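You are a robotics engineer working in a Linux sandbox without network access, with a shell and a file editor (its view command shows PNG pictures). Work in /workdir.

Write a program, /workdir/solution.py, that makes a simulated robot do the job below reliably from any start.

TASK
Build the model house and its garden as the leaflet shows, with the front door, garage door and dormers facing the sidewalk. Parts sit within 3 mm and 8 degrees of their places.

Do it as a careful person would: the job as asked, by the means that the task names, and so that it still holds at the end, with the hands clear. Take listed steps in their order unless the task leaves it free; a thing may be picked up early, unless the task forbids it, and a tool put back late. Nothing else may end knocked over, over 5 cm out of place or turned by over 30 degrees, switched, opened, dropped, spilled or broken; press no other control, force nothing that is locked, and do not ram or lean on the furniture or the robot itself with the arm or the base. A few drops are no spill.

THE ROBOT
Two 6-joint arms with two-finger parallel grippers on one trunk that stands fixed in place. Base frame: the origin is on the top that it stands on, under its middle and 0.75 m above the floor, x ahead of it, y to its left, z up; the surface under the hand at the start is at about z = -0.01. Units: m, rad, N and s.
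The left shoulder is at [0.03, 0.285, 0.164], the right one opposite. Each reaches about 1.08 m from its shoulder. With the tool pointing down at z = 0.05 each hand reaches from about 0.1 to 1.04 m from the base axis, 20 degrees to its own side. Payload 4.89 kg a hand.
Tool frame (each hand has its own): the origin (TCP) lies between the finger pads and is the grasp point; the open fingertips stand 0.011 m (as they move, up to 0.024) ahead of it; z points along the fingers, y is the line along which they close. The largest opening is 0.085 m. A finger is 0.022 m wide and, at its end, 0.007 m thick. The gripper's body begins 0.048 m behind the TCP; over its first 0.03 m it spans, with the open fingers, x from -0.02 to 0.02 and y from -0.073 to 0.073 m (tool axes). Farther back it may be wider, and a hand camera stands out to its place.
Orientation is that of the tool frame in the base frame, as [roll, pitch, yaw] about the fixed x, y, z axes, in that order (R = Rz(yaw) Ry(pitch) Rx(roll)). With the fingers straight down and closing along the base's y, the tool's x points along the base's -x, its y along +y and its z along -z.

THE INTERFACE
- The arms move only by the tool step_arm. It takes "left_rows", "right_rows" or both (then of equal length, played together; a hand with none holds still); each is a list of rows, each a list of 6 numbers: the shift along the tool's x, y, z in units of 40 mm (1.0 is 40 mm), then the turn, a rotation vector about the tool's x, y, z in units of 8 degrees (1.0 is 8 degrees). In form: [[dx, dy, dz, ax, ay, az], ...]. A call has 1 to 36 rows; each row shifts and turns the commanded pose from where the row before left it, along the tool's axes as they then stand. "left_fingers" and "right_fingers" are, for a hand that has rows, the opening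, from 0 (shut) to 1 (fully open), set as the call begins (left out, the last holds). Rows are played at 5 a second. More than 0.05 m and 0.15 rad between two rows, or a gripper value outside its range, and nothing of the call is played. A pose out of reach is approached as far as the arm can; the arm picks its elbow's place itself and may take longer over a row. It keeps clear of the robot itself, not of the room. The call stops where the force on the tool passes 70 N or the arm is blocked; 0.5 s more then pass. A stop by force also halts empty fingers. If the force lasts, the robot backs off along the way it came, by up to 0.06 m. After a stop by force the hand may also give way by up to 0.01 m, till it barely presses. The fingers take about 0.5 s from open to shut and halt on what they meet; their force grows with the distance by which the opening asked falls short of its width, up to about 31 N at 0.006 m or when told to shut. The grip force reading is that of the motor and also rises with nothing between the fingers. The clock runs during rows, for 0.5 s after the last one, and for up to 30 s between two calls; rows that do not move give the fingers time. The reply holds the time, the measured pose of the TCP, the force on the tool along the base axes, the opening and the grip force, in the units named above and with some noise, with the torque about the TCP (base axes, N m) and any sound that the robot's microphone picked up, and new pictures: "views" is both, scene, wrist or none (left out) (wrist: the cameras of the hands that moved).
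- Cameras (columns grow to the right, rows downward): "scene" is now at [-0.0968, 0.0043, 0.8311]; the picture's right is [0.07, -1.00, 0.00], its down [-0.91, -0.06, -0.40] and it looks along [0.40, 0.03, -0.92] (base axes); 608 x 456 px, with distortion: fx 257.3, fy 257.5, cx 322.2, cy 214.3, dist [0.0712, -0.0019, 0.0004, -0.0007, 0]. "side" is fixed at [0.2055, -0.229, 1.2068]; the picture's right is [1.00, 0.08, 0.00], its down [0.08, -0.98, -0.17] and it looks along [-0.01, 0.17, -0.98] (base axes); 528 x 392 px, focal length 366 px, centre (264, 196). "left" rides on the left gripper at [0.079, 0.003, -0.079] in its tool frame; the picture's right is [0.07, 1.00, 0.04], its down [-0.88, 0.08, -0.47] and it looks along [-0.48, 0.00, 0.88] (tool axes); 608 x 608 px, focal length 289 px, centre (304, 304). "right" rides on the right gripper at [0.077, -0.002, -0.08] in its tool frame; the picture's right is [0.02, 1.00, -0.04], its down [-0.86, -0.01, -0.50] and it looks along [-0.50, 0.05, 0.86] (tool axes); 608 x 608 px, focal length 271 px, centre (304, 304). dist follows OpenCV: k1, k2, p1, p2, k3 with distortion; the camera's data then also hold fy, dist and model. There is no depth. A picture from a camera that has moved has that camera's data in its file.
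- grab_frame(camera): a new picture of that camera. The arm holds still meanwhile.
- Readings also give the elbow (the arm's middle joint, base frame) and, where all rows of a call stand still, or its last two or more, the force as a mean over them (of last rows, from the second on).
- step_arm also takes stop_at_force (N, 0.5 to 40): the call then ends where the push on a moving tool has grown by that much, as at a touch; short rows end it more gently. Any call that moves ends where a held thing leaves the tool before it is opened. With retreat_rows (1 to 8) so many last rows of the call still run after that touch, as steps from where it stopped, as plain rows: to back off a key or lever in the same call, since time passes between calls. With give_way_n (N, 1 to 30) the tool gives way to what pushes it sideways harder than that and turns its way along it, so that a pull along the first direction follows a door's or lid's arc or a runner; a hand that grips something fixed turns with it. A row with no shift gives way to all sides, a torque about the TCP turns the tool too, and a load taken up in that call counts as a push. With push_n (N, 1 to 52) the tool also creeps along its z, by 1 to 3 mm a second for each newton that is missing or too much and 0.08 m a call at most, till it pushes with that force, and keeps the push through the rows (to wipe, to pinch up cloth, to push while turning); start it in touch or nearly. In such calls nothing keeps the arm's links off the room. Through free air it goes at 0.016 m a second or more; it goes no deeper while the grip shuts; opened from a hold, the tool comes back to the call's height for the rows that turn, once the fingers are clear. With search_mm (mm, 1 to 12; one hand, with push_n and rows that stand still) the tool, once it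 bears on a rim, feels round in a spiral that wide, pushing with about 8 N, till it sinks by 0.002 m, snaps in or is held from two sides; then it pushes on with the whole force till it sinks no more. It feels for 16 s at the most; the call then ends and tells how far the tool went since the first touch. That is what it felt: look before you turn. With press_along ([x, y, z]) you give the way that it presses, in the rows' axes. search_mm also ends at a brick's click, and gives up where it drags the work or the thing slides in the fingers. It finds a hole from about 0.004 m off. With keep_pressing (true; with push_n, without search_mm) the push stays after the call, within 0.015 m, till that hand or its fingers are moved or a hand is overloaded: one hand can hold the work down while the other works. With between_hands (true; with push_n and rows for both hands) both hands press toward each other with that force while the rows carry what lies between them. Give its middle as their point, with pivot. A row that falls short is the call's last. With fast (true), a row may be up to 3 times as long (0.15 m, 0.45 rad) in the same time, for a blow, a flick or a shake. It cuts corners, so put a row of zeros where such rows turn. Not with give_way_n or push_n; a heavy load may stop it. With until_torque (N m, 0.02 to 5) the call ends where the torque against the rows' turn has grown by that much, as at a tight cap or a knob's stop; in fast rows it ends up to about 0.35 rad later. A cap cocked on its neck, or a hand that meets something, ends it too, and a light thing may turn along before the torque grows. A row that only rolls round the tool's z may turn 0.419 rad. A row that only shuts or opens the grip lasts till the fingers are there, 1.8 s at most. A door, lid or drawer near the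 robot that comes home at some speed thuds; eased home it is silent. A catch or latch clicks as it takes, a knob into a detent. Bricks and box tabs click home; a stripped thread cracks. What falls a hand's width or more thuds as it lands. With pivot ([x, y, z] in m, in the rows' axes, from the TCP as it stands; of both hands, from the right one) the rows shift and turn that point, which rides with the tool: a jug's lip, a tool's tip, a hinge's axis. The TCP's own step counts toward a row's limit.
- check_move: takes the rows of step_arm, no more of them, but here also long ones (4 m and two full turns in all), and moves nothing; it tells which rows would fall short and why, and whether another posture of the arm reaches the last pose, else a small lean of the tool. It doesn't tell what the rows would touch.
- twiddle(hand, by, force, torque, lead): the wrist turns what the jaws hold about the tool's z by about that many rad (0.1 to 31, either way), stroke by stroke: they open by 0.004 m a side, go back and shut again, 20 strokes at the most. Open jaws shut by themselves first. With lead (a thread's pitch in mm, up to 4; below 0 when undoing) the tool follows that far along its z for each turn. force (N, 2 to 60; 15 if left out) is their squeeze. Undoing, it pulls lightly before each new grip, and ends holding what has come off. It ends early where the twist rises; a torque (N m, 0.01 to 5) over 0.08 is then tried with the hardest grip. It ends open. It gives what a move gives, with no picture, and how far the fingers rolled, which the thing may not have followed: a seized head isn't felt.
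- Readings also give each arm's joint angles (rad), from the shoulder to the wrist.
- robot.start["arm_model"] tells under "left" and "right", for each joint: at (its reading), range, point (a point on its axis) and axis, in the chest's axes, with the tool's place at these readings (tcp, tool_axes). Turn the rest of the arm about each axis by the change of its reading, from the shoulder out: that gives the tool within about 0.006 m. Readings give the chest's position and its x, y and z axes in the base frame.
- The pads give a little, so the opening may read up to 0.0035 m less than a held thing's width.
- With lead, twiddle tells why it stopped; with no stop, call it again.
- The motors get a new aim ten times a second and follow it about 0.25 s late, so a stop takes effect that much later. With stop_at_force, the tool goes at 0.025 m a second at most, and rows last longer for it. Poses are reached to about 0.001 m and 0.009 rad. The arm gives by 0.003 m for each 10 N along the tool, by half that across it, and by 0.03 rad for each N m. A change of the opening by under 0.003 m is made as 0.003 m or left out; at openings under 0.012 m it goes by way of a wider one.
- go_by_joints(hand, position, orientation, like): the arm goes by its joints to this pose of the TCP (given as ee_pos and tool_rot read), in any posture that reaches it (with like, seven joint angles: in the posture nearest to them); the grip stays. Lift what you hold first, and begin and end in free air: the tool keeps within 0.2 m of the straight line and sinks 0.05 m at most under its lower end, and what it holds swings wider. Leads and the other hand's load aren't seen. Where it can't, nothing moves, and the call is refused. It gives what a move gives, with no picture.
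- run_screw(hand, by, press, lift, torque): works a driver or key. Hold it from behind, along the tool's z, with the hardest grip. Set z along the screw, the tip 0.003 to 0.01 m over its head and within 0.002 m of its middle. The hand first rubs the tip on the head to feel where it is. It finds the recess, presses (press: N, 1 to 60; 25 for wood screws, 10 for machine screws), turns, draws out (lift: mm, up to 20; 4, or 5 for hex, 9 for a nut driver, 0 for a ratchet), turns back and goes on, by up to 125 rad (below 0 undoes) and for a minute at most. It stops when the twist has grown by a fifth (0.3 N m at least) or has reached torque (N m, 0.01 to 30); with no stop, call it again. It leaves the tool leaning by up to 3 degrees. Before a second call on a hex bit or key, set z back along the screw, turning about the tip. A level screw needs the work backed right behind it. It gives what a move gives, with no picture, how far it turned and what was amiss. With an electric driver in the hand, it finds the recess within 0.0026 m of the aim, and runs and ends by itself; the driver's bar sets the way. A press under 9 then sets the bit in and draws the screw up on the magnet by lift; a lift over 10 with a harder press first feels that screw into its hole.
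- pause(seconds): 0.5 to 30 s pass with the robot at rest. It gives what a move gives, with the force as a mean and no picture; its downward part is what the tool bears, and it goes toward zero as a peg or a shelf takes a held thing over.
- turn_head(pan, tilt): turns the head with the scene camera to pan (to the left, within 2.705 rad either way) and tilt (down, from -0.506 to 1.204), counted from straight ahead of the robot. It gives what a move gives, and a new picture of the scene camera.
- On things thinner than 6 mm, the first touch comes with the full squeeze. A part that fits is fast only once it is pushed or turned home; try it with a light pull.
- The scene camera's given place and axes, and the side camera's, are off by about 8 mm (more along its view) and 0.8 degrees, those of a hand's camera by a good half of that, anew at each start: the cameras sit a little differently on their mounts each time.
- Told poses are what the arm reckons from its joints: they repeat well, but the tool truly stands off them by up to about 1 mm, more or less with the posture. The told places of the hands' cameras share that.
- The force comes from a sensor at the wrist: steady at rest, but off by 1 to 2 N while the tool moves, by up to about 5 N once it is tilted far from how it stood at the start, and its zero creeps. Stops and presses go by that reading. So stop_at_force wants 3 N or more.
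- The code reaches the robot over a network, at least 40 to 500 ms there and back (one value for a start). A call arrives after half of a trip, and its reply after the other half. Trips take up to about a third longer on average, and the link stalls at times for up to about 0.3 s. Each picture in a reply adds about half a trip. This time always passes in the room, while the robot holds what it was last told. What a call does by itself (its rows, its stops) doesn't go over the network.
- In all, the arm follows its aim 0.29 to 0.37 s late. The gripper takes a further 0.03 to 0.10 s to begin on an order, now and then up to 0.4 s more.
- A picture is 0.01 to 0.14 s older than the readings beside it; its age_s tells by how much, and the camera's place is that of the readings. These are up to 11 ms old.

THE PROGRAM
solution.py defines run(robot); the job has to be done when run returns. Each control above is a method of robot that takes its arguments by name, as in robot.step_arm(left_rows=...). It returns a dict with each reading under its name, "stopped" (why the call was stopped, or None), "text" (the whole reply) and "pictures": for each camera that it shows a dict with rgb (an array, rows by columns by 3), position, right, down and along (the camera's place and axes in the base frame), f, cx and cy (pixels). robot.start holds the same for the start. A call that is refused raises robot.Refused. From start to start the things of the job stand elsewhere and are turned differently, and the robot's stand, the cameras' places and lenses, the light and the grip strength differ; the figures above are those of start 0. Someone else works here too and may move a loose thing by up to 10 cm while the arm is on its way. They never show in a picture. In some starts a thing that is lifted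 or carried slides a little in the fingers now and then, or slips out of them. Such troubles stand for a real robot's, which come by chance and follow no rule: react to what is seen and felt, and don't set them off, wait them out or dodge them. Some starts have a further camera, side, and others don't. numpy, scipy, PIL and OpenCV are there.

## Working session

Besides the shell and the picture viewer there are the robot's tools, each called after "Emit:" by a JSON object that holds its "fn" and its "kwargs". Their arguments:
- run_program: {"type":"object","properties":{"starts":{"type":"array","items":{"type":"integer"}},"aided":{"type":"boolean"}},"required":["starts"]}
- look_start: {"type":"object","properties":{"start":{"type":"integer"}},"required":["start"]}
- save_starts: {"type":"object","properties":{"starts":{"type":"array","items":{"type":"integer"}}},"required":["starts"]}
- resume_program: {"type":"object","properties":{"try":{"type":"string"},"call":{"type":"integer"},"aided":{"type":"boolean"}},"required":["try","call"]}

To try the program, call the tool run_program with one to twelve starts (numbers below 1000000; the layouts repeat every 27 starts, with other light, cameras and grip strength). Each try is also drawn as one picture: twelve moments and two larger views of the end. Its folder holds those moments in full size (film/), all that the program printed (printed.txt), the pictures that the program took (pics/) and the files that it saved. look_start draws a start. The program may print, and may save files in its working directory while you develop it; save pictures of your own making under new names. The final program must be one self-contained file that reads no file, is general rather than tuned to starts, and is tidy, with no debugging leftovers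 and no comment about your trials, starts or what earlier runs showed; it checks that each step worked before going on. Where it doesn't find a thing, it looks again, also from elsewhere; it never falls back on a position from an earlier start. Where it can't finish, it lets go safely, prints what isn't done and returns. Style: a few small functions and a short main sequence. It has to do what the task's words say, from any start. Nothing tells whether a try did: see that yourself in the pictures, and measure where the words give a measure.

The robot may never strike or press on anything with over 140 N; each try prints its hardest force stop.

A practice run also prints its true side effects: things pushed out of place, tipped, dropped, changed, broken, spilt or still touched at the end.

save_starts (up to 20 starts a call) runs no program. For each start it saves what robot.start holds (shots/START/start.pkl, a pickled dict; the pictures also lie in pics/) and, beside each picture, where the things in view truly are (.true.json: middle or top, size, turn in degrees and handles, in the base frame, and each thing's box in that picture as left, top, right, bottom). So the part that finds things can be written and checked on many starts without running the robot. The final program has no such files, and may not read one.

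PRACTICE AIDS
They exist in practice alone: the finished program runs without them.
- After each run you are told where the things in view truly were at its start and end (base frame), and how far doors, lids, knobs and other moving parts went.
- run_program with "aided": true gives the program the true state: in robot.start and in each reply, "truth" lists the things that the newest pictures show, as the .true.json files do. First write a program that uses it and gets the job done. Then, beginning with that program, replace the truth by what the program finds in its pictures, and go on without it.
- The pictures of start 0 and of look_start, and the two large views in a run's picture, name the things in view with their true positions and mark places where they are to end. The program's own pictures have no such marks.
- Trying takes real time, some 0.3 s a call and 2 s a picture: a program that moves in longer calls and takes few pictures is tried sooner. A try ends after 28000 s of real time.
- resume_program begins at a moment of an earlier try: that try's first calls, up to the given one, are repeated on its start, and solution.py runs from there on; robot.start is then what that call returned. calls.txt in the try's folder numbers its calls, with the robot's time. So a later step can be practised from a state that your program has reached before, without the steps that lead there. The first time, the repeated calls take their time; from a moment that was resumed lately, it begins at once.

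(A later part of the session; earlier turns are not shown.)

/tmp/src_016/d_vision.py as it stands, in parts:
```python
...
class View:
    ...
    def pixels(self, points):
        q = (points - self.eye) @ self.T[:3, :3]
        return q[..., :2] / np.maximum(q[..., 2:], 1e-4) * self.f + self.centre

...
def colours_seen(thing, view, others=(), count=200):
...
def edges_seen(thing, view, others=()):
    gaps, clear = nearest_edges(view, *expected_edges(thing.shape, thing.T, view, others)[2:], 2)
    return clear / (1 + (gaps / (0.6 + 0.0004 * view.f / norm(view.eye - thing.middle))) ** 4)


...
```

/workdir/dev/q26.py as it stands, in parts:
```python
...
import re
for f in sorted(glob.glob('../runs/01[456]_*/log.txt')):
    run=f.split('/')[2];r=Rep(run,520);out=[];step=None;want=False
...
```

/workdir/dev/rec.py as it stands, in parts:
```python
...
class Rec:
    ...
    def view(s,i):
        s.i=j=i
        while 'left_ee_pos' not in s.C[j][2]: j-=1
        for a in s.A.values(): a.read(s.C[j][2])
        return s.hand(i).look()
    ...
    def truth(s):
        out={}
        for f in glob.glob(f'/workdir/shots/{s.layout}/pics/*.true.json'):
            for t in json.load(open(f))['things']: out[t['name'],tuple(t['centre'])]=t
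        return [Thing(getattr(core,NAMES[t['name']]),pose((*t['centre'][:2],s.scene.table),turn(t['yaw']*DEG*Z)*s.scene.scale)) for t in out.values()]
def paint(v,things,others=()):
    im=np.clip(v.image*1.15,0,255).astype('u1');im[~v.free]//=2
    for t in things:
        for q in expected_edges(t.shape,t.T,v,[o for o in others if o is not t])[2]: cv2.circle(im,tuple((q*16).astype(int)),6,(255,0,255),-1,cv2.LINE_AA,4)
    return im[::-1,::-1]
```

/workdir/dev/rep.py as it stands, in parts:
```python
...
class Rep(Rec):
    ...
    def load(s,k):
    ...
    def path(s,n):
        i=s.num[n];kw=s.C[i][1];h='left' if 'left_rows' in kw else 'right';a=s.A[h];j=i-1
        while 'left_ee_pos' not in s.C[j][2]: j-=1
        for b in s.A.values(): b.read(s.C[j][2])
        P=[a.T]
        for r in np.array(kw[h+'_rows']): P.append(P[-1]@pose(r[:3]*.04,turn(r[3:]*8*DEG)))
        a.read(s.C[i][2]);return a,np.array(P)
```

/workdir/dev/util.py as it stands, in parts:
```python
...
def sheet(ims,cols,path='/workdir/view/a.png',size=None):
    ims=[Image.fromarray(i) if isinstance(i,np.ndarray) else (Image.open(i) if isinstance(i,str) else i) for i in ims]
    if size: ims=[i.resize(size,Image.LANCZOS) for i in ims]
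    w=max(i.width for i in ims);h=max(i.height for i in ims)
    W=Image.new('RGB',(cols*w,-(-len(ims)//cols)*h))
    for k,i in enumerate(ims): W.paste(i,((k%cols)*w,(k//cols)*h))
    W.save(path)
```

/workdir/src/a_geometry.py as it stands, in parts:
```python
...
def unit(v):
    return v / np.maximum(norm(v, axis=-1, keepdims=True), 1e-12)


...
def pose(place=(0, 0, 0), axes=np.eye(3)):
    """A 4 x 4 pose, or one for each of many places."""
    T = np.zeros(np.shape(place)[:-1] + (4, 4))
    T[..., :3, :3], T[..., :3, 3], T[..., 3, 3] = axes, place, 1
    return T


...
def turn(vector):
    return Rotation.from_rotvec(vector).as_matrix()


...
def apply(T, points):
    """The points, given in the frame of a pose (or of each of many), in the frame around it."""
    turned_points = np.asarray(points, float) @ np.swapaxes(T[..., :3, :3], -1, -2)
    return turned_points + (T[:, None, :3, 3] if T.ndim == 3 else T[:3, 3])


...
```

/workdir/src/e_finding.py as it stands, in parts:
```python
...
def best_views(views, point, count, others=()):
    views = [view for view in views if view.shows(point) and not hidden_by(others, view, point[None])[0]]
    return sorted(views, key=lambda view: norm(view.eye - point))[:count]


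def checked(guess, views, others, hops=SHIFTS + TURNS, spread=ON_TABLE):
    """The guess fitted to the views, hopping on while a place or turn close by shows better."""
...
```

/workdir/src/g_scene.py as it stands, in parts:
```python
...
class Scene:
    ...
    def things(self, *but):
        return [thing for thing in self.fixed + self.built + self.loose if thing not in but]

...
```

```bash
cd /workdir; cat src/h_handling.py
```

```text
# -------------------------------------------------------------- choosing a grip

TIGHT, TO_TAKE, TO_LET_GO = 0.0015, 0.012, 0.006
ASIDES = (0, -6, 6, -12, 12, -22, 22, -35, 35, -50, 50, -64, 64)
ROLLS, TILTS, STEEP = (0, 90, -90), (0, 90, 15, 30, 45, 60), -0.45


@dataclass
class Grip:
    """A part's pose in the tool's frame, its width, how poor a grip that is, and how much wider the fingers open."""
    hold: np.ndarray
    width: float
    cost: float = 0.0
    play: float = TO_TAKE


@cache
def grips_on(shape, scale, roll):
    """The grips in which both pads bear flat on the shape, the firm, upright and central ones first.

    With a roll of 90 degrees the pads bear on its top and underside, else on its sides."""
    grips = []
    for yaw, tilt in product(range(0, 360 // min(len(shape.turns), 4), 180 if roll else 90), range(-165, 181, 15)):
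        frame = turn(yaw * DEG * Z) @ turn(roll * DEG * X)
        axes, heights = frame @ turn(tilt * DEG * Y) @ DOWN, shape.corners @ frame[:, 2]
        skin, flat = shape.skin @ axes * scale, abs(shape.outward @ axes[:, 1]) > 0.97
        for aside, height in product(ASIDES, np.arange(heights.min() + 2.5, heights.max(), 2.5)):
            tips = frame @ (aside, 0, height) @ axes * scale
            between = (abs(skin[:, 0] - tips[0]) < 0.011) & (abs(skin[:, 2] - tips[2] + 0.016) < 0.016)
            low, high = skin[between, 1].min(initial=1), skin[between, 1].max(initial=-1)
            pads = [skin[between & flat & (abs(skin[:, 1] - side) < 0.0005)] for side in (low, high)]
            width, tips[1], touched = round(high - low, 4), (low + high) / 2, np.vstack(pads)
            if min(map(len, pads)) > 3 and width < OPEN - TO_LET_GO:
                area, middle = 12e6 * np.sqrt(abs(np.linalg.det(np.cov(touched[:, ::2].T)))), touched.mean(0)
                off_pad = abs(middle - tips + 0.009 * Z) @ (50, 0, 20)
                cost = 50 / (area + 30) + (tilt / 50) ** 2 + 30 * abs(frame[:, 0] @ axes @ middle) + off_pad
                grips.append(Grip(pose(fingertips(width) * Z - tips, axes.T * scale), width, cost))
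    return sorted(grips, key=lambda grip: grip.cost)


def awkwardness(scene, arm, T):
    """Grows with the wrist's roll and with a view past the fingertips that is blocked."""
    return abs(arm.bearings(T)[6]) ** 2 + 10 * hidden_by(scene.built, View(T @ arm.mount), apply(T, [0.02 * Z])).sum()


def hands_at(places, arm, grip, *checks):
    """The tool's poses for a part's places, as far as they are free at each (obstacles, opening)."""
    hands = places @ inv(grip.hold)
    hands = hands[hands[:, 2, 2] < STEEP]
    for obstacles, opening in checks:
        hands = hands[obstacles.allow(arm, hands, TIGHT, opening, spare=0.004)] if len(hands) else hands
    return hands


def handiest(scene, hands, arm, load, opened, shut):
    """The least awkward of the tool's poses from which it can draw back, both open and loaded."""
    for hand in sorted(hands, key=lambda T: awkwardness(scene, arm, T))[:6]:
        if headroom(arm, hand, *opened, least=TIGHT) and headroom(arm, hand, *shut, load):
            return hand
    return None


def plan_carry(scene, part, places, daring=0.0, roll=0):
    """An arm and a grip that take the part to one of the places, and the part's pose at both ends."""
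    others, everything = Obstacles(scene, part, daring=daring), Obstacles(scene, daring=daring)
    arms = sorted(scene.arms, key=lambda arm: abs(norm((part.middle - arm.shoulder)[:2]) - 0.45))
    grips = [grip for grip in grips_on(part.shape, scene.scale, roll)
             if (places[:, 2, :3] @ grip.hold[2, :3]).min() < STEEP * scene.scale ** 2]
    for grip, arm in product(grips, arms):
        grip = replace(grip, play=TO_TAKE - 0.6 * daring)
        taking, shut, leaving = (everything, grip.width + grip.play), (others, grip.width), (others, grip.width + TO_LET_GO)
        starts = hands_at(part.T @ part.shape.turns, arm, grip, taking, shut)
        if len(starts) and len(ends := hands_at(places, arm, grip, leaving, shut)):
            load = load_balls(part.shape, grip.hold)
            hands = handiest(scene, starts, arm, load, taking, shut), handiest(scene, ends, arm, load, leaving, shut)
            if all(hand is not None for hand in hands):
                return arm, grip, *(hands @ grip.hold)
    return None


def lean_of(T):
    """How far a part is from upright, in degrees."""
    return np.arccos(np.clip(axes_of(T)[..., 2, 2], -1, 1)) / DEG


def landing(shape, T):
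    """How far from upright a shape comes to rest when it is let go in a pose, or within a few degrees of it."""
    hull, ups = ConvexHull(shape.corners).equations, (Z + 0.05 * heading(np.arange(4) * 90 * DEG)) @ axes_of(T)
    faces = np.argmax(ups @ hull[:, :3].T / (hull @ np.r_[shape.skin.mean(0), 1]), 1)
    return np.arccos(np.clip(-hull[faces, 2].max(), -1, 1)) / DEG


def attitudes(tilt):
    return [pose(axes=turn(tilt * DEG * axis)) for axis in ((X, Y, -X, -Y) if tilt else [X])]


def free_places(scene, part, leans):
    """Poses of the part on roomy spots of the table near the plate, leaning in the given ways."""
    room = Obstacles(scene, part).points.query(scene.top)[0] - part.shape.radius * scene.scale
    spots = scene.top[np.argsort(norm(scene.top - scene.built[0].middle, axis=1) - 5 * np.minimum(room, 0.07))]
    places = []
    for yaw, lean in product(range(0, 360, 45), leans):
        T = pose(axes=turn(yaw * DEG * Z) * scene.scale) @ lean @ pose(-part.shape.middle)
        T = raised(T, scene.table - apply(T, part.shape.corners)[:, 2].min())
        places += list(pose(some(spots[:24], 8) * (X + Y)) @ T)
    return np.array(places)


# --------------------------------------------------------------- handling parts

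SQUEEZE = 0.003
NEARBY = (0.002, 0.002, 0, 0, 0, 0.06)
GRIPPED = (0.001, 0.001, 0.0002, 0.002, 0.002, 0.02)
STEADY = (0.0001, 0.0001, 0, 0, 0, 0.003)
SLID = (0.0005, 0.0005, 0.004, 0.01, 0.05, 0.01)
SWUNG = (0.002, 0.0005, 0.003, 0.01, 0.1, 0.01)
SWINGS = (-55, -40, -28, -17, -8, 8, 17, 28, 40, 55)
WARILY, GENTLY = dict(stride=0.004, stop_at_force=6), dict(stride=0.001, stop_at_force=5)


def pick_up(scene, arm, part, grip):
    """Makes sure that the part is still there, grips it and measures how it sits in the fingers."""
    opening, others = grip.width + grip.play, scene.things(part)
    height = headroom(arm, part.T @ inv(grip.hold), Obstacles(scene, daring=DARING), opening)
    travel(scene, arm, backed(part.T @ inv(grip.hold), height), opening)
    views, part.score = [arm.look()], 0
    there, moved = checked(part, views, others, [], NEARBY), checked(part, views, others, SHIFTS)
    seen = moved if moved.score > 1.08 * there.score else there
    say("hover", seen.score, (seen.middle - part.middle) * 1e3)
    if seen.score < STILL_THERE or norm(seen.middle - part.middle) > 0.004:
        raise Setback("a part is no longer where it was")
    goal = seen.T @ inv(grip.hold)
    reach(arm, backed(goal, height - 0.004), goal, wait=0, **WARILY)
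    arm.set_fingers(grip.width - SQUEEZE)
    if not -0.002 < arm.width - grip.width < 0.0025:
        arm.set_fingers(opening)
        raise Setback("the fingers didn't close on a part as they should")
    arm.held = fitted(seen, [arm.look()], GRIPPED, others=others)
    arm.hold = inv(arm.T) @ arm.held.T
    scene.loose.remove(part)
    say("gripped", arm.held.score, (arm.held.middle - seen.middle) @ axes_of(arm.T) * 1e3, arm.width * 1e3, grip.width * 1e3)


def measure_hold(scene, arm, view, swings=()):
    """Sees whether the held part has slid or swung in the fingers, and how it sits there now."""
    held, across = replace(arm.held, T=arm.T @ arm.hold), arm.T[:3, 1]
    pads, axes = apply(arm.T, (fingertips(arm.width) - 0.005) * Z), np.c_[np.cross(across, Z), across, Z]

    def slid(angle, spread):
        swung = replace(held, T=nudge(np.r_[0 * X, angle * DEG * across], pads) @ held.T)
        found = fitted(swung, [view], (*spread, 0.6 / held.shape.radius), (16, 12, 8, 6, 4, 3, 2), scene.built, axes)
        return replace(found, T=pose(found.middle, axes_of(found.T) * scene.scale) @ pose(-held.shape.middle))

    best = steady = fitted(held, [view], STEADY, (3, 2), scene.built)
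    for other, gain, least in ((slid(0, SLID), 1.1, 0), *((slid(angle, SWUNG), 1.2, 0.72) for angle in swings)):
        if other.score > max(gain * steady.score, least, best.score):
            best = other
    say("hold", "SAME" if best is steady else "SWUNG" if norm(turn_of(best.T @ inv(held.T))) > 0.1 else "SLID", steady.score, best.score, (best.middle - held.middle) @ axes_of(arm.T) * 1e3, turn_of(best.T @ inv(held.T)) @ axes_of(arm.T) / DEG)
    arm.held = best
    arm.hold = inv(arm.T) @ arm.held.T


def seeming_shift(scene, bearer, view):
    """How far the built things of a kind seem to be off their places in a view."""
    middle = np.mean([thing.middle for thing in scene.built if thing.shape is bearer], 0)

    def shift(x, shape):
        return nudge(x[:6], view.eye) @ nudge(x[6:] * (shape is bearer), middle)

    def sights(x):
        return [(thing.shape, shift(x, thing.shape) @ thing.T, view, scene.things(thing)) for thing in scene.built]

    spread = np.array([*[0.0007] * 3, *[0.002] * 3, 0.0004, 0.0004, 0, 0, 0, 0.006])
    return shift(adjust(sights, spread, (4, 3, 2, 1.5)), bearer)


def bring_over(scene, arm, place):
    """Carries the held part to the free air over its place."""
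    obstacles = Obstacles(scene, daring=DARING)
    top = headroom(arm, place @ inv(arm.hold), obstacles, arm.width, load_of(arm), -1) or 0.05
    travel(scene, arm, raised(place, top) @ inv(arm.hold))
    measure_hold(scene, arm, arm.look())


def come_down(scene, arm, place):
    """Lowers the held part to a place, keeping a little away from the house till the last moment."""
    goal, outward = place @ inv(arm.hold), place_of(place - scene.seat(STEPS[1])) * (X + Y)
    away = pose(0.003 * outward / (norm(outward) + 0.001))
    reach(arm, away @ arm.T, away @ raised(goal, 0.004), raised(goal, 0.003), goal, **WARILY)


def lower_in(scene, arm, step, aim, left, drop):
    """Lowers the hand gently from a height over its aim; a part passes a high wall at a distance, then follows it."""
    low, high = step.depth * scene.scale, (step.depth + abs(step.wall)) * scene.scale
    to_wall = np.sign(step.wall) * unit(scene.built[0].T[:3, 1])

    def at(height):
        return pose(np.interp(height, (low + 0.003, high - 0.005), (0.0002, -0.0013)) * to_wall + height * Z) @ aim

    lift, start = 0.004 * (left < high + 0.002), min(left, high) + 0.002
    bends = [height for height in (high - 0.005, low + 0.003) if step.wall and height < start]
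    if not arm.move(raised(arm.T, lift), at(left + lift), at(start), **WARILY):
        arm.move(*map(at, bends), at(drop - 0.001 if drop else -0.003), **GENTLY)


def put_in(scene, arm, step, seat):
    """Lowers the held part into its seat, trying again in a spiral where it meets a rim; gives the drop that is left."""
    seat = nudge(np.r_[0 * X, 0.08 * DEG * step.wall * unit(scene.built[0].T[:3, 0])], place_of(seat)) @ seat
    rim = deepest = (step.depth + abs(step.wall)) * scene.scale
    bring_over(scene, arm, seat)
    come_down(scene, arm, raised(seat, rim + 0.005))
    obstacles, centre, aside, misses = Obstacles(scene), 0 * Z, 0 * Z, 0
    drops = np.arange(step.drop, step.depth - 2, 0.5) * scene.scale
    while misses < (22 if deepest == rim else 10):
        view = arm.look()
        measure_hold(scene, arm, view, SWINGS if step.drop and misses else ())
        shift = seeming_shift(scene, step.bearer, without(view, [arm.held]))
        goal = shift @ seat @ inv(arm.hold)
        left = place_of(arm.T - goal)[2]
        free = obstacles.allow(arm, raised(seat @ inv(arm.hold), drops), 0, arm.width, spare=-0.005)
        say("TOUCH", step.name, misses, "left", round(left / scene.scale, 2), "drop", drops[free][:1] * 1e3, "off", place_of(arm.T - goal) @ axes_of(scene.built[0].T) * 1e3, "seat", place_of(shift @ seat - seat) @ axes_of(scene.built[0].T) * 1e3, "x", arm.T[:3, 0] @ axes_of(scene.built[0].T), "aside", aside @ axes_of(scene.built[0].T) * 1e3, arm.name)
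        if not free.any() or norm(turn_of(inv(arm.T) @ goal)) > 10 * DEG:
            raise Setback(f"the {step.name} has shifted too far in the fingers")
        if left < drops[free][0] + 0.0016:
            return drops[free][0]
        if left < min(0.6 * rim, deepest - 0.004):
            deepest, centre, misses = left, aside, 1
        aside = centre + 0.00045 * np.sqrt(misses) * heading(2.4 * misses)
        lower_in(scene, arm, step, pose(aside) @ goal, left, drops[free][0])
        misses += 1
    raise Setback(f"the {step.name} doesn't go in")


def let_go(scene, arm):
    """Opens the fingers; the part counts as loose and in doubt till it has been looked at."""
    scene.loose.append(replace(arm.held, score=0))
    arm.held = None
    arm.set_fingers(arm.width + TO_LET_GO)
    rise(scene, arm, arm.width)


def set_down(scene, arm, place):
    bring_over(scene, arm, place)
    if not arm.move(raised(place, 0.008) @ inv(arm.hold), **WARILY):
        arm.move(raised(place, -0.01) @ inv(arm.hold), **GENTLY)
    let_go(scene, arm)


def put_aside(scene, arm):
    """Sets what the arm holds down on a free spot of the table, or else on whatever is below it."""
    checks = [(Obstacles(scene), arm.width + wider) for wider in (TO_LET_GO, 0)]
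    for tilt in range(0, 181, 30):
        hands = hands_at(free_places(scene, arm.held, attitudes(tilt)), arm, Grip(arm.hold, arm.width), *checks)
        if (hand := handiest(scene, hands, arm, load_of(arm), *checks)) is not None:
            return set_down(scene, arm, hand @ arm.hold)
    arm.move(raised(arm.T, scene.table - place_of(arm.T)[2]), **WARILY)
    return let_go(scene, arm)


def shift_part(scene, part):
    """Takes a part to a free spot of the table, as near upright as can be; tells whether it could."""
    lean = lean_of(part.T)
    for daring, tilt, roll in product((0, DARING / 2, DARING), *((TILTS, ROLLS) if lean > 45 else ([0], [0]))):
        leans = [T for T in attitudes(tilt) if landing(part.shape, T) < (lean - 30 if tilt == 90 else 1)]
        if leans and (plan := plan_carry(scene, part, free_places(scene, part, leans), daring, roll)):
            arm, grip, part.T, place = plan
            say("SHIFT", nm(part), tilt, roll, daring, arm.name, grip.cost)
            pick_up(scene, arm, part, grip)
            set_down(scene, arm, place)
            look_for_parts(scene, [place_of(arm.T)])
            return True
    return False
```

```bash
cd /workdir; cat src/i_main.py; cat dev/t_log.py dev/build.py
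```

```text
# ------------------------------------------------------------------- the job


def survey(scene):
    take_stock(scene, scene.top, 0.28, scene.views)
    if scene.missing():
        take_stock(scene, scene.top, 0.23)
    scene.unknown = 0


def inspect(scene, parts):
    """Looks at built parts from several sides, and makes sure that they sit in their places."""
    count = len(scene.built)
    check_again(scene, look_at(scene, np.array([part.top + 0.003 * Z for part in parts]), 0.22, 3))
    if len(scene.built) < count:
        raise Setback("a part isn't in its place")


def make_room(scene, parts):
    """Shifts one of the parts, or else one of their neighbours, so that another grip can be had."""
    apart = {thing: min(norm(thing.middle - part.middle) for part in parts) for thing in scene.loose}
    neighbours = [thing for thing in sorted(apart, key=apart.get) if apart[thing] < 0.16 and thing.shape is not RACK]
    if not any(shift_part(scene, thing) for thing in neighbours):
        raise Setback("a part can't be gripped where it lies")


def fit_part(scene, step, part):
    """Takes the part to the step's seat and looks whether it stayed there; tells whether a grip served."""
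    plan = plan_carry(scene, part, scene.seat(step) @ pose(step.drop * Z) @ step.shape.turns)
    if plan:
        arm, grip, part.T, seat = plan
        seat = seat @ pose(-step.drop * Z)
        pick_up(scene, arm, part, grip)
        drop = put_in(scene, arm, step, seat)
        let_go(scene, arm)
        scene.built.append(part := replace(scene.loose.pop(), T=seat, score=1, step=step))
        if drop or not sits(tell(part, checked(part, [arm.look()], scene.things(part), [], GRIPPED), "released"), seat):
            inspect(scene, [part])
    return bool(plan)


def work_on(scene, step):
    """Fits the step's part, or clears away what keeps it from being fitted."""
    nearest = sorted(scene.loose, key=lambda thing: norm(thing.middle - place_of(scene.seat(step))))
    parts = [thing for thing in nearest if thing.shape is step.shape]
    strays = [thing for thing in nearest if PLATE.hides(1000 * Z, apply(inv(scene.built[0].T), [thing.middle]) * (X + Y) - Z)]
    say("=====", step.name)
    snapshot(scene)
    if not parts:
        raise Setback(f"the {step.name} wasn't found")
    if strays and strays != parts[:1]:
        make_room(scene, strays)
    elif not any(fit_part(scene, step, part) for part in parts):
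        make_room(scene, parts)


def build(scene):
    """Goes on with the next step, or checks the whole model; tells whether there is more to do."""
    if steps := scene.to_do():
        work_on(scene, steps[0])
    else:
        inspect(scene, scene.built[1:])
    return bool(steps)


def recover(scene):
    """Frees the hands and looks at what has happened around them."""
    places = [place_of(arm.T) for arm in scene.arms]
    for arm in scene.arms:
        if arm.held:
            put_aside(scene, arm)
            places.append(place_of(arm.T))
    look_for_parts(scene, places)


def clear_hands(scene):
    for arm in scene.arms:
        if arm.held:
            put_aside(scene, arm)
        travel(scene, arm, arm.parked)


def persist(robot, scene, task, remedy=None):
    """Repeats the task till it has no more to do, or has been tried too often without any progress."""
    tries, upset = Counter(), False
    while max(tries.values(), default=0) < 8:
        tries[len(scene.built)] += 1
        try:
            if upset and remedy:
                remedy(scene)
            upset = False
            if not task(scene):
                return True
        except (Setback, robot.Refused) as setback:
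            print("Setback:", setback)
            say("SETBACK", setback)
            snapshot(scene)
            upset = True
    return False


def run(robot):
    scene = Scene(robot)
    if persist(robot, scene, take_in_room) and persist(robot, scene, survey):
        persist(robot, scene, build, recover)
    persist(robot, scene, clear_hands)
    if scene.to_do():
        print("Not in place:", ", ".join(step.name for step in scene.to_do()))

# ---- dev logging
import pickle, time, traceback
np.set_printoptions(precision=4,suppress=True,linewidth=220)
def say(*a): print('[%.0f]'%time.process_time(),*a,file=open('log.txt','a'))
class Recorder:
    def __init__(s,robot):
        s.robot=robot;s.start=robot.start;s.Refused=robot.Refused;s.n=0;s.f=open('calls.pkl','wb');s.keep('start',{},robot.start)
    def keep(s,name,kw,o):
        o=dict(o);o['pictures']={k:dict(p,rgb=cv2.imencode('.png',p['rgb'])[1]) for k,p in o.get('pictures',{}).items() if k in('left','right')}
        pickle.dump((name,kw,o),s.f);s.f.flush()
    def __getattr__(s,name):
        def call(**kw):
            o=getattr(s.robot,name)(**kw);s.n+=1;s.keep(name,kw,o);s.last=o
            if name=='step_arm':
                h='left' if 'left_rows' in kw else 'right'
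                say('  #%d'%s.n,h,len(kw[h+'_rows']),'t',o['time'],o[h+'_ee_pos'],'F',o[h+'_force'],'w',o[h+'_width'],o['stopped'] or '',{k:v for k,v in o.items() if k not in s.start and 'allow a turn' not in k and 'mean' not in k} or '')
            else: say('  #%d'%s.n,name,kw)
            return o
        return call
def nm(t): return [k for k,v in globals().items() if v is t.shape][0]
def tell(thing,seen,tag='again'):
    say(tag, nm(thing), thing.step is not None, seen.score, (seen.middle - thing.middle)@axes_of(thing.T) * 1e3, turn_of(seen.T @ inv(thing.T)) / DEG);return seen
def snapshot(scene):
    scene.arms[0].robot.keep('state',dict(things=[[(nm(t),t.T) for t in g] for g in (scene.fixed,scene.built,scene.loose)],steps=[t.step and t.step.name for t in scene.built],frame=scene.arms[0].frame,lens=[a.lens for a in scene.arms],white=[a.white for a in scene.arms],table=scene.table,scale=scene.scale,top=scene.top),{})
_run=run
def run(robot):
    try: _run(Recorder(robot))
    except Exception as e: say(traceback.format_exc());print('CRASH',repr(e))
    import resource;say('MEM',resource.getrusage(0).ru_maxrss>>10)
"""build.py [dev files...]: solution.py = src/*.py + dev tails"""
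import glob,sys
open('/workdir/solution.py','w').write(''.join(open(f).read() for f in sorted(glob.glob('/workdir/src/*.py'))+['/workdir/dev/'+a for a in sys.argv[1:]]))
```

```bash
cd /workdir/dev; python3 build.py t_log.py; cat rep.py pics.py sm.py lg.py rec.py util.py sub.py; ls; ls ../runs | tail -30; grep -n "GARAGE \|garage\b" ../runs/016_start180/log.txt | cut -c1-250 | head -30
```

```text
"""replay of a recorded build"""
from rec import *
core.say=lambda *a:0;core.tell=lambda a,b,c=0:b;core.nm=nm=lambda t:nameof(t.shape)
class Rep(Rec):
    def __init__(s,run,limit=1500):
        super().__init__(run,limit);s.states=[i for i,c in enumerate(s.C) if c[0]=='state']
        s.num={};n=0
        for i,c in enumerate(s.C):
            if c[0] not in('start','state'): n+=1;s.num[n]=i
    def load(s,k):
        i=s.states[k];d=s.C[i][1];sc=s.scene
        sc.fixed,sc.built,sc.loose=[[Thing(getattr(core,n),T) for n,T in g] for g in d['things']]
        sc.fixed=sc.trunk+sc.fixed[-2:]
        for t,n in zip(sc.built[1:],d.get('steps',[0])[1:]): t.step=[x for x in STEPS if x.name==n][0]
        sc.table,sc.scale,sc.top,sc.unknown=d['table'],d['scale'],d['top'],0
        for a,l,w in zip(sc.arms,d['lens'],d['white']): a.lens,a.white,a.slack,a.held=l,w,0,None
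        sc.arms[0].frame=d.get('frame',np.eye(4))
        for t in sc.things(): t.score=1
        end=(s.states+[1e9])[k%len(s.states)+1]
        j=i
        while 'left_ee_pos' not in s.C[j][2]: j-=1
        for a in sc.arms: a.read(s.C[j][2])
        return d,[p for p in s.pics if i<p<end]
    def at(s,n):
        """load the last state before call n"""
        return s.load(max(k for k,i in enumerate(s.states) if i<s.num[n]))
    def views(s,a,b): return [s.view(i) for i in s.pics if s.num[a]<=i<=s.num[b]]
    def path(s,n):
        i=s.num[n];kw=s.C[i][1];h='left' if 'left_rows' in kw else 'right';a=s.A[h];j=i-1
        while 'left_ee_pos' not in s.C[j][2]: j-=1
        for b in s.A.values(): b.read(s.C[j][2])
        P=[a.T]
        for r in np.array(kw[h+'_rows']): P.append(P[-1]@pose(r[:3]*.04,turn(r[3:]*8*DEG)))
        a.read(s.C[i][2]);return a,np.array(P)
"""pics.py RUN n n n: raw wrist pictures of calls"""
import sys,cv2
from rec import calls,dec
from util import sheet
N=list(map(int,sys.argv[2:]));n=0;ims=[]
for c in calls(sys.argv[1]):
    n+=c[0] not in('start','state')
    if c[0]=='grab_frame' and N and n>=N[0]:
        N.pop(0);im=dec(c[2])['pictures'][c[1]['camera']]['rgb'][::-1,::-1][130:500,120:490].copy();cv2.putText(im,str(n),(5,20),0,.7,(255,255,0),2);ims.append(cv2.resize(im,(300,300),interpolation=cv2.INTER_AREA))
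    if not N: break
sheet(ims,4)
"""sm.py run-number: one-paragraph summary per start"""
import sys,glob,re
for f in sorted(glob.glob(f'/workdir/runs/{sys.argv[1]}*/log.txt')):
    out=[];n=''
    for l in open(f):
        l=re.sub(r'^\[\d+\] ','',l).replace('np.float64','').replace('array','');w=l.split()
        if not w: continue
        if w[0][0]=='#':
            n=w[0]
            if 'heard' in l: out.append(n+':'+l.split("'heard': ")[1][:14].strip())
        elif w[0]=='=====': out.append('|'+''.join(x[:1] for x in w[1:-1])+w[-1][:3])
        elif w[0]=='TOUCH':
            k=w.index('left',2)
            if w[k-1]!='0' and (w[k-1]!='1' or abs(float(w[k+1])-4*('dormer' in l))>1.3): out.append('%.1f'%float(w[k+1]))
        elif w[0]=='hold' and w[1]!='SAME':
            v=[float(x) for x in re.findall(r'-?\d+\.\d*',l)]
            if abs(v[4])>1.5 or abs(v[6])>3: out.append('s(%.0f,%.0fd)'%(v[4],v[6]))
        elif w[0] in('SETBACK','STRUCK','SHIFT','seated','Traceback','FAULT'): out.append('<%s %s>'%(n,l.strip()[:44]))
        elif w[0]=='closer': out.append('<closer %s %.2f>'%(w[1],float(w[3])))
        elif w[0]=='hover' and float(w[1])<.45: out.append('hov%.2f'%float(w[1]))
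        elif w[0] in('released','again') and float(w[3])<.42: out.append('%s:%s%.2f'%(w[0][:3],w[1][:5],float(w[3])))
        elif w[0]=='found' and (any('|' in o for o in out) or float(w[2])<.58): out.append('<found %s %.2f up%s>'%(w[1],float(w[2]),re.findall(r'-?\d+\.\d*',l)[-1][:5]))
        elif w[0]=='plate' and float(w[3] if w[1]!='guess' else w[2])<(.7 if w[1]!='guess' else .45): out.append(l.strip()[:20])
    print(f.split('/')[3],re.sub(r'(\|\w+ )+(?=\|)','',' '.join(out)).replace('SETBACK ','!'))
"""lg.py RUN a b : compact log between calls"""
import sys,re
a,b=map(int,sys.argv[2:4]);n=0
for l in open(f'/workdir/runs/{sys.argv[1]}/log.txt'):
    l=re.sub(r'^\[\d+\] +','',l).replace('np.float64','').replace('array','').strip()
    if l[:1]=='#': n=int(l.split()[0][1:])
    if not a<=n<=b or 'grab_frame' in l or l.startswith('again'): continue
    if l[0]=='#':
        m=re.match(r'(#\d+) (\w)\w+ (\d+) t \S+ (\[.*?\]) F (\[.*?\]) w (\S+)(.*)',l)
        print(m[1],m[2]+m[3],*['%.1f'%(x*1e3) for x in eval(m[4])],'F',*[round(x) for x in eval(m[5])],'w%.1f'%(float(m[6])*1e3),'STOP'*('stopped' in m[7]),'SHORT'*('reach' in m[7]),*re.findall(r"heard': '(\w+)",m[7]))
    else:
        l=re.sub(r'-?\d+\.\d*',lambda m:('%.2f' if l.startswith(('hold','hov','rel','gri','found')) and .1<float(m[0])<1 else '%.1f')%float(m[0]),l);l=re.sub(r'[(),]| +(?=[ \]])|(?<=\[) +','',l).replace('-0.0 ','0 ').replace('0.0 ','0 ')
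        if l.startswith('hold'): l=re.sub(r'\[.*?\] *\[.*?\]','',l,count=1)
        if l.startswith('TOUCH'): l=re.sub(r' x \[.*?\]','',l)
        print('   ',l[:150])
from geo import *
import core,time,os,sys,glob,json
NAMES={'brick ground floor':'GROUND_FLOOR','upper floor':'UPPER_FLOOR','main roof':'MAIN_ROOF','dormer':'DORMER','chimney':'CHIMNEY','brick garage':'GARAGE','garage roof':'GARAGE_ROOF','porch deck':'DECK','porch roof':'PORCH_ROOF','porch column':'COLUMN','round model tree':'ROUND_TREE','model cypress':'CYPRESS','model hedge':'HEDGE','picket fence':'FENCE'}
def nameof(s): return [k for k,v in vars(core).items() if v is s][0]
def calls(run):
    with open(f'/workdir/runs/{run}/calls.pkl','rb') as f:
        while True:
            try: yield pickle.load(f)
            except EOFError: return
def dec(o): return dict(o,pictures={k:dict(p,rgb=cv2.imdecode(p['rgb'],1)) for k,p in o['pictures'].items()})
class Rec:
    def __init__(s,run,limit=1500):
        import itertools;s.run=run;s.C=list(itertools.islice(calls(run),limit));s.start=dec(s.C[0][2]);s.scene=Scene(s);s.A={a.name:a for a in s.scene.arms}
        s.pics=[i for i,c in enumerate(s.C) if c[0]=='grab_frame'];s.layout=int(run.split('start')[1])%27
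    def grab_frame(s,camera): return dec(s.C[s.i][2])
    def hand(s,i): return s.A[s.C[i][1]['camera']]
    def view(s,i):
        s.i=j=i
        while 'left_ee_pos' not in s.C[j][2]: j-=1
        for a in s.A.values(): a.read(s.C[j][2])
        return s.hand(i).look()
    def room(s):
        todo=list(s.pics)
        def circle(scene,arm,plate):
            for k in range(7):
                if s.hand(todo[0]) is arm: yield s.view(todo.pop(0))
        keep=core.reach,core.travel,core.circle_plate
        core.reach=lambda *a,**k:0;core.travel=lambda *a,**k:s.view(todo.pop(0));core.circle_plate=circle
        take_in_room(s.scene);core.reach,core.travel,core.circle_plate=keep;s.rest=todo;return s.scene
    def truth(s):
        out={}
        for f in glob.glob(f'/workdir/shots/{s.layout}/pics/*.true.json'):
            for t in json.load(open(f))['things']: out[t['name'],tuple(t['centre'])]=t
        return [Thing(getattr(core,NAMES[t['name']]),pose((*t['centre'][:2],s.scene.table),turn(t['yaw']*DEG*Z)*s.scene.scale)) for t in out.values()]
def paint(v,things,others=()):
    im=np.clip(v.image*1.15,0,255).astype('u1');im[~v.free]//=2
    for t in things:
        for q in expected_edges(t.shape,t.T,v,[o for o in others if o is not t])[2]: cv2.circle(im,tuple((q*16).astype(int)),6,(255,0,255),-1,cv2.LINE_AA,4)
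    return im[::-1,::-1]
import json, glob, numpy as np, os, pickle, cv2
from PIL import Image
def load(path):
    d=json.load(open(path.replace('.png','.json')))
    for k in ('position','right','down','along'): d[k]=np.array(d[k])
    d['rgb']=np.array(Image.open(path).convert('RGB'))
    return d
def ray(p,u,v):
    x,y=(u-p['cx'])/p['f'],(v-p['cy'])/p.get('fy',p['f'])
    if 'dist' in p:
        K=np.array([[p['f'],0,p['cx']],[0,p['fy'],p['cy']],[0,0,1]])
        x,y=cv2.undistortPoints(np.array([[[u,v]]],float),K,np.array(p['dist']))[0,0]
    d=p['right']*x+p['down']*y+p['along']
    return d/np.linalg.norm(d)
def tri(obs):
    A=np.zeros((3,3));b=np.zeros(3)
    for p,u,v in obs:
        d=ray(p,u,v);M=np.eye(3)-np.outer(d,d);A+=M;b+=M@p['position']
    return np.linalg.solve(A,b)
def onz(p,u,v,z):
    d=ray(p,u,v);return p['position']+d*(z-p['position'][2])/d[2]
def sheet(ims,cols,path='/workdir/view/a.png',size=None):
    ims=[Image.fromarray(i) if isinstance(i,np.ndarray) else (Image.open(i) if isinstance(i,str) else i) for i in ims]
    if size: ims=[i.resize(size,Image.LANCZOS) for i in ims]
    w=max(i.width for i in ims);h=max(i.height for i in ims)
    W=Image.new('RGB',(cols*w,-(-len(ims)//cols)*h))
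    for k,i in enumerate(ims): W.paste(i,((k%cols)*w,(k//cols)*h))
    W.save(path)
def sub(p,a,b):
    p='/workdir/'+p;s=open(p).read();assert s.count(a)==1,(p,a,s.count(a));open(p,'w').write(s.replace(a,b))
def cut(p,a,b,new):
    p='/workdir/'+p;s=open(p).read();assert s.count(a)==1,(p,a,s.count(a));i=s.index(a);j=s.index(b,i) if b else len(s);open(p,'w').write(s[:i]+new+s[j:])
build.py
cal0.pkl
cal0.py
cal16.pkl
cal16.py
cal2.py
cand.py
cand2.py
cand3.py
core.py
e1.py
ed1.py
ed2.py
ed3.py
ed4.py
ed5.py
ed6.py
explore_base.py
fake.py
geo.py
holds.py
kinerr.py
leaf.py
lg.py
lg.sh
lim.py
mkreplay.py
parts.py
pegs.py
pickable.py
pics.py
plans.py
plate.py
plate0.pkl
q.py
q1.py
q10.py
q11.py
q12.py
q13.py
q14.py
q15.py
q16.py
q17.py
q18.py
q19.py
q2.py
q20.py
q21.py
q22.py
q23.py
q24.py
q25.py
q26.py
q3.py
q4.py
q5.py
q6.py
q7.py
q8.py
q9.py
rec.py
rep.py
scene1.pkl
scene26.pkl
scene5.pkl
scene8.pkl
sizes.py
sm.py
sub.py
t_base.py
t_depth.py
t_log.py
t_search.py
t_survey.py
tab.py
tl.py
util.py
012_start8
013_start4
014_start110
014_start112
014_start117
014_start118
014_start119
014_start120
014_start121
014_start122
015_start135
015_start139
015_start140
015_start144
015_start147
015_start150
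015_start152
015_start153
016_start154
016_start155
016_start156
016_start157
016_start158
016_start159
016_start160
016_start166
016_start174
016_start180
017_start157
018_start157
129:[43] found GARAGE 0.7146996499673273 [ 517.7113 -256.6558   13.0673] [0. 0. 1.]
201:[71] ===== garage
219:[76] TOUCH garage 0 left 12.03 drop [0.] off [-0.7003  0.0546 11.3554] seat [-0.2336 -0.4966 -0.305 ] x [-1.      0.0028  0.0031] aside [0. 0. 0.] right
224:[76] TOUCH garage 1 left 0.19 drop [0.] off [-0.2009  0.2843  0.18  ] seat [-0.1337 -0.3896 -0.1537] x [-1.      0.0027  0.0034] aside [0. 0. 0.] right
228:[77] released GARAGE True 0.8986894321810771 [-0.4728 -0.1175  0.1001] [-0.0124 -0.0012 -0.2332]
229:[77] ===== garage roof
247:[81] TOUCH garage roof 0 left 10.64 drop [0.] off [-0.1506  0.0439 10.0485] seat [-0.0818 -0.0584  0.7304] x [-0.0044 -1.      0.0016] aside [0. 0. 0.] left
252:[81] TOUCH garage roof 1 left -0.11 drop [0.] off [ 0.0452 -1.5826 -0.1065] seat [0.0198 1.5427 0.5924] x [-0.0025 -1.      0.0002] aside [0. 0. 0.] left
```

```bash
cd /workdir/dev; python3 lg.py 016_start180 150 200 | head -50; cat > q27.py <<'E'
from rep import *
from util import sheet
r=Rep('016_start180',260);d,p=r.load(0);sc=r.scene
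g=[t for t in sc.loose if t.shape is GARAGE][0]
V=[r.view(i) for i in r.pics if i<r.states[0]]
B=best_views(V,g.top,7,sc.things(g))
ims=[]
for v in B:
    im=paint(v,[g],sc.things())[::-1,::-1];c=v.pixels(g.middle).astype(int)
    im=np.pad(im,((70,70),(70,70),(0,0)))[c[1]:c[1]+140,c[0]:c[0]+140]
    ims.append(cv2.resize(im,(300,300),interpolation=cv2.INTER_CUBIC));print(apply(inv(g.T),v.eye))
sheet(ims,4)
f=replace(g,T=g.T@pose(axes=turn(np.pi*Z)))
print(checked(g,V,sc.things(g),[]).score,checked(f,V,sc.things(g),[]).score)
E
python3 q27.py
```

```text
#150 l28 326.7 60.3 75.5 F 0 0 -1 w51.2  
    hold SAME 0.88 0.88 
#152 l16 327.1 60.4 61.4 F 0 -1 0 w51.2  
    hold SAME 0.90 0.90 
    TOUCH ground floor 0 left 10.8 drop [0.0] off [0 -0.1 10.2] seat [-0.2 0 0.5] aside [0 0 0.0] left
#154 l9 327.1 60.3 58.7 F 0 -1 -1 w51.2  
#155 l13 327.0 60.2 50.6 F 0 -1 1 w51.2 STOP 
    hold SAME 0.91 0.91 
    TOUCH ground floor 1 left -0.1 drop [0.0] off [-0.1 -0.1 -0.1] seat [-0.3 -0.1 0.5] aside [0 0 0.0] left
#157 l5 327.0 60.2 50.6 F 0 -1 1 w57.6  
#158 l5 326.9 60.3 85.6 F 0 -2 0 w57.6  
    released GROUND_FLOOR True 0.91 [-0.3 0 0.61] [0 0 0.0]
    ===== garage
#160 l36 11.0 890.1 347.8 F 0 -1 0 w57.6  
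#161 l11 -308.8 729.2 352.0 F 0 0 0 w57.6  
#162 r36 517.6 -256.0 330.5 F 0 0 0 w63.6  
#163 r9 517.1 -256.1 62.3 F 0 0 1 w63.6  
    hover 0.79 [0.17 -0.2 0.0]
#165 r13 518.3 -257.2 27.3 F 0 0 1 w63.6  
#166 r5 518.4 -257.2 27.4 F 0 0 1 w51.2  
    gripped 0.80 [0 -0.2 0.1] 51.2 51.0
#168 r4 517.9 -257.0 47.0 F 0 0 -1 w51.2  
#169 r35 319.7 -39.6 99.9 F 0 -1 -1 w51.2  
    hold SAME 0.81 0.81 
#171 r24 319.3 -38.6 55.8 F 0 -1 0 w51.2  
    hold SAME 0.82 0.82 
    TOUCH garage 0 left 12.0 drop [0.0] off [-0.7 0.1 11.4] seat [-0.2 -0.5 -0.3] aside [0 0 0.0] right
#173 r9 319.7 -39.6 52.0 F 0 0 0 w51.2  
#174 r14 319.7 -39.1 44.6 F 0 0 0 w51.2 STOP 
    hold SAME 0.82 0.82 
    TOUCH garage 1 left 0.2 drop [0.0] off [-0.2 0.3 0.2] seat [-0.1 -0.4 -0.2] aside [0 0 0.0] right
#176 r5 319.8 -39.1 44.6 F 0 0 0 w57.2  
#177 r5 320.0 -39.2 79.6 F 0 0 0 w57.2  
    released GARAGE True 0.90 [-0.5 -0.1 0.10] [0 0 -0.2]
    ===== garage roof
#179 r36 19.5 -894.7 349.6 F 0 -1 0 w57.2  
#180 r11 -306.0 -729.7 353.1 F 0 -1 0 w57.2  
#181 l36 487.6 503.8 53.0 F 0 -1 1 w68.4  
#182 l2 487.6 504.0 53.3 F 0 -1 1 w68.4  
    hover 0.85 [0.45 0.11 0.0]
#184 l13 489.2 504.8 22.7 F -1 -1 1 w68.4  
#185 l5 489.2 505.9 23.0 F 0 -1 0 w56.8  
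    gripped 0.77 [0.43 1.1 -0.2] 56.8 56.6
#187 l4 489.0 505.7 37.9 F 0 -1 0 w56.8  
#188 l24 319.1 -39.3 98.8 F 0 -1 0 w56.8  
    hold SAME 0.92 0.92 
#190 l17 320.3 -39.3 82.3 F 0 -1 0 w56.8  
    hold SAME 0.91 0.91 
    TOUCH garage roof 0 left 10.6 drop [0.0] off [-0.2 0 10.0] seat [-0.1 -0.1 0.7] aside [0 0 0.0] left
#192 l9 320.5 -39.2 80.0 F 0 -1 1 w56.8  
[ 61.497 -27.633 238.861]
[-25.814 -74.803 238.649]
[-132.169  -26.515  207.973]
[152.728  73.19  181.919]
[ 90.079  67.916 239.177]
[-119.773  -46.929  238.433]
[-85.521 -44.274 321.363]
0.8045671991533611 0.8208570147713695
```

View /workdir/view/a.png

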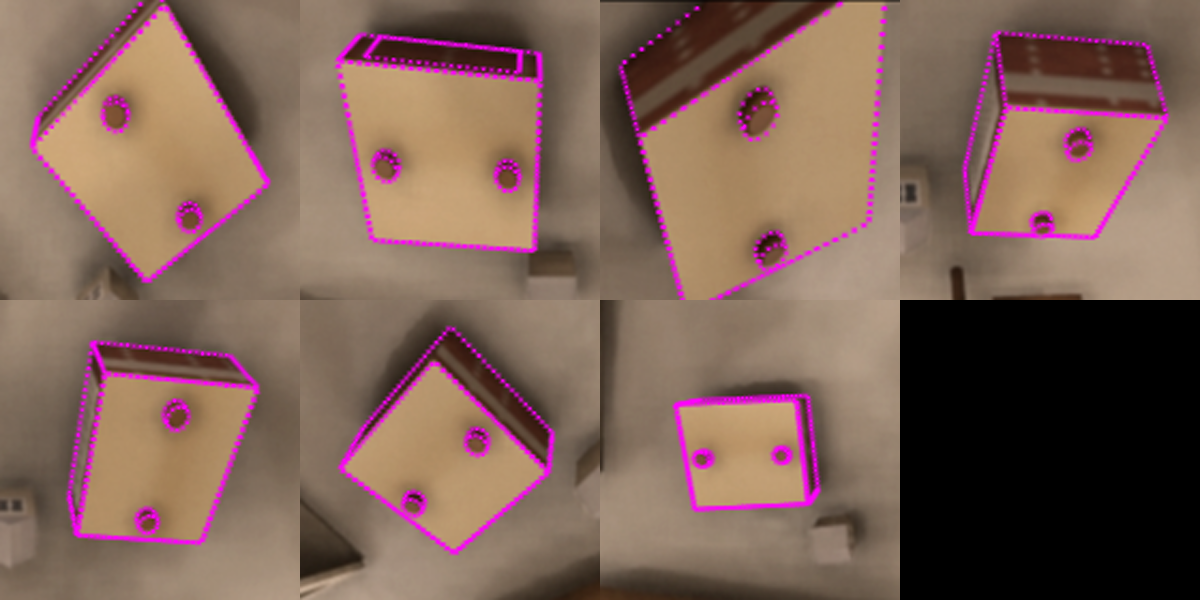

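```bash
cd /workdir/dev; cat > q28.py <<'E'
from rep import *
import sys
HALF=pose(axes=turn(np.pi*Z))
out=[]
for run in sorted(glob.glob('../runs/01[456]_*')):
    run=os.path.basename(run)
    try: r=Rep(run,330);d,p=r.load(0)
    except Exception as e: print(run,repr(e));continue
    sc=r.scene
    if len(sc.loose)<15: continue
    V=[r.view(i) for i in r.pics if i<r.states[0]]
    tr=r.truth();line=run
    for S in (GARAGE,GROUND_FLOOR,MAIN_ROOF):
        g=[t for t in sc.loose if t.shape is S]
        if not g: continue
        g=g[0];t=[t for t in tr if t.shape is S]
        sign=np.sign(t[0].T[:3,0]@g.T[:3,0]) if t else 1
        f=replace(g,T=g.T@HALF);O=sc.things(g);tot=np.zeros(2)
        for v in best_views(V,g.top,12,O):
            e=[(edges_seen(x,v,O)-.5).sum() for x in (g,f)];c=[(colours_seen(x,v,O,9999)-.5).sum() for x in (g,f)]
            eye=apply(inv(g.T),v.eye)-S.middle
            out.append((run,nm(g),unit(eye)[1]*sign,norm(eye),sign*(e[0]-e[1]),sign*(c[0]-c[1])));tot+=out[-1][-2:]
        line+=' | %s %d e%.0f c%.0f'%(nm(g)[:3],sign,*tot)
    print(line,flush=True)
pickle.dump(out,open('/tmp/front.pkl','wb'))
E
time python3 q28.py
```

```text
014_start110 | GAR 1 e156 c960 | GRO 1 e106 c500 | MAI 1 e411 c0
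014_start118 | GAR 1 e90 c441 | GRO 1 e210 c714 | MAI 1 e297 c-0
014_start119 | GAR 1 e77 c377 | GRO 1 e146 c982 | MAI 1 e432 c-0
014_start120 | GAR 1 e52 c539 | GRO 1 e90 c558 | MAI 1 e515 c-0
014_start121 | GAR 1 e40 c191 | GRO 1 e119 c824 | MAI 1 e555 c-0
014_start122 | GAR 1 e115 c1242 | GRO 1 e168 c510 | MAI 1 e579 c-0
015_start135 | GAR 1 e95 c325 | GRO 1 e47 c364 | MAI 1 e539 c-0
015_start139 | GAR 1 e73 c839 | GRO 1 e112 c420 | MAI 1 e362 c0
015_start140 | GAR 1 e59 c845 | GRO 1 e119 c850 | MAI 1 e511 c-0
015_start144 | GAR 1 e26 c584 | GRO 1 e110 c534 | MAI 1 e507 c-0
015_start147 IndexError('list index out of range')
015_start150 | GAR 1 e67 c503 | GRO 1 e106 c617 | MAI 1 e560 c-0
015_start152 | GAR 1 e155 c964 | GRO 1 e195 c1109 | MAI 1 e498 c-0
015_start153 | GAR -1 e99 c367 | GRO 1 e78 c377 | MAI 1 e500 c-0
016_start154 | GAR 1 e61 c826 | GRO 1 e196 c950 | MAI 1 e502 c0
016_start155 | GAR 1 e109 c778 | GRO 1 e102 c430 | MAI 1 e400 c-0
016_start156 | GAR 1 e66 c1035 | GRO 1 e164 c1212 | MAI 1 e494 c-0
016_start157 | GAR 1 e117 c1677 | GRO 1 e229 c1567 | MAI 1 e439 c0
016_start158 | GAR 1 e29 c1231 | GRO 1 e158 c949 | MAI 1 e300 c-0
016_start160 | GAR 1 e104 c996 | GRO 1 e59 c697 | MAI 1 e439 c-0
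016_start166 | GAR 1 e87 c751 | GRO 1 e60 c198 | MAI 1 e391 c-0
016_start174 | GAR 1 e51 c890 | GRO 1 e172 c832 | MAI 1 e441 c-0
016_start180 | GAR -1 e52 c270 | GRO 1 e62 c192 | MAI 1 e490 c-0
real	1m11.069s
user	1m8.494s
sys	0m2.830s
```

```bash
cd /workdir/dev; python3 - <<'E'
import pickle,numpy as np
o=pickle.load(open('/tmp/front.pkl','rb'))
for S in ('GARAGE','GROUND_FLOOR','MAIN_ROOF'):
    a=np.array([x[2:] for x in o if x[1]==S]);print(S)
    for lo,hi in ((-1,-.5),(-.5,-.3),(-.3,.3),(.3,.5),(.5,1)):
        b=a[(a[:,0]>lo)&(a[:,0]<=hi)];print(lo,hi,len(b),np.percentile(b[:,2],(0,5,50,95)).round(),np.percentile(b[:,3],(0,5,50,95)).round(),np.percentile(b[:,2]+b[:,3],(0,5,50,95)).round())
E
```

```text
GARAGE
-1 -0.5 29 [-5. -1. 12. 21.] [  7.  23. 151. 201.] [ 13.  27. 160. 216.]
-0.5 -0.3 33 [ 3.  4. 12. 26.] [ -0.  -0.  94. 197.] [  5.   9. 118. 212.]
-0.3 0.3 98 [-9. -0.  0. 20.] [-0. -0.  0.  0.] [-9. -0.  0. 20.]
0.3 0.5 36 [-7. -1.  9. 20.] [ -0.   0.  90. 169.] [  0.   9. 107. 180.]
0.5 1 56 [-7. -5.  6. 15.] [  0.  51. 119. 158.] [  0.  58. 125. 163.]
GROUND_FLOOR
-1 -0.5 40 [ 3.  6. 20. 33.] [ 52.  58. 106. 159.] [ 62.  83. 129. 178.]
-0.5 -0.3 36 [ 3.  4. 12. 24.] [ -0.   0. 102. 157.] [  4.   7. 113. 173.]
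-0.3 0.3 109 [-1. -0.  0. 18.] [-0. -0.  0.  0.] [-1. -0.  0. 19.]
0.3 0.5 28 [ 1.  2. 13. 31.] [  0.  11. 109. 182.] [  1.  13. 120. 209.]
0.5 1 35 [ 9. 13. 23. 39.] [ 32.  72. 144. 178.] [ 50. 100. 168. 210.]
MAIN_ROOF
-1 -0.5 40 [-15.   3.  23.  39.] [-0. -0.  0.  0.] [-15.   3.  23.  39.]
-0.5 -0.3 38 [12. 20. 57. 64.] [-0. -0.  0.  0.] [12. 20. 57. 64.]
-0.3 0.3 89 [16. 34. 54. 68.] [-0. -0.  0.  0.] [16. 34. 54. 68.]
0.3 0.5 34 [13. 23. 47. 59.] [-0. -0.  0.  0.] [13. 23. 47. 59.]
0.5 1 44 [15. 15. 32. 44.] [-0. -0.  0.  0.] [15. 15. 32. 44.]
```

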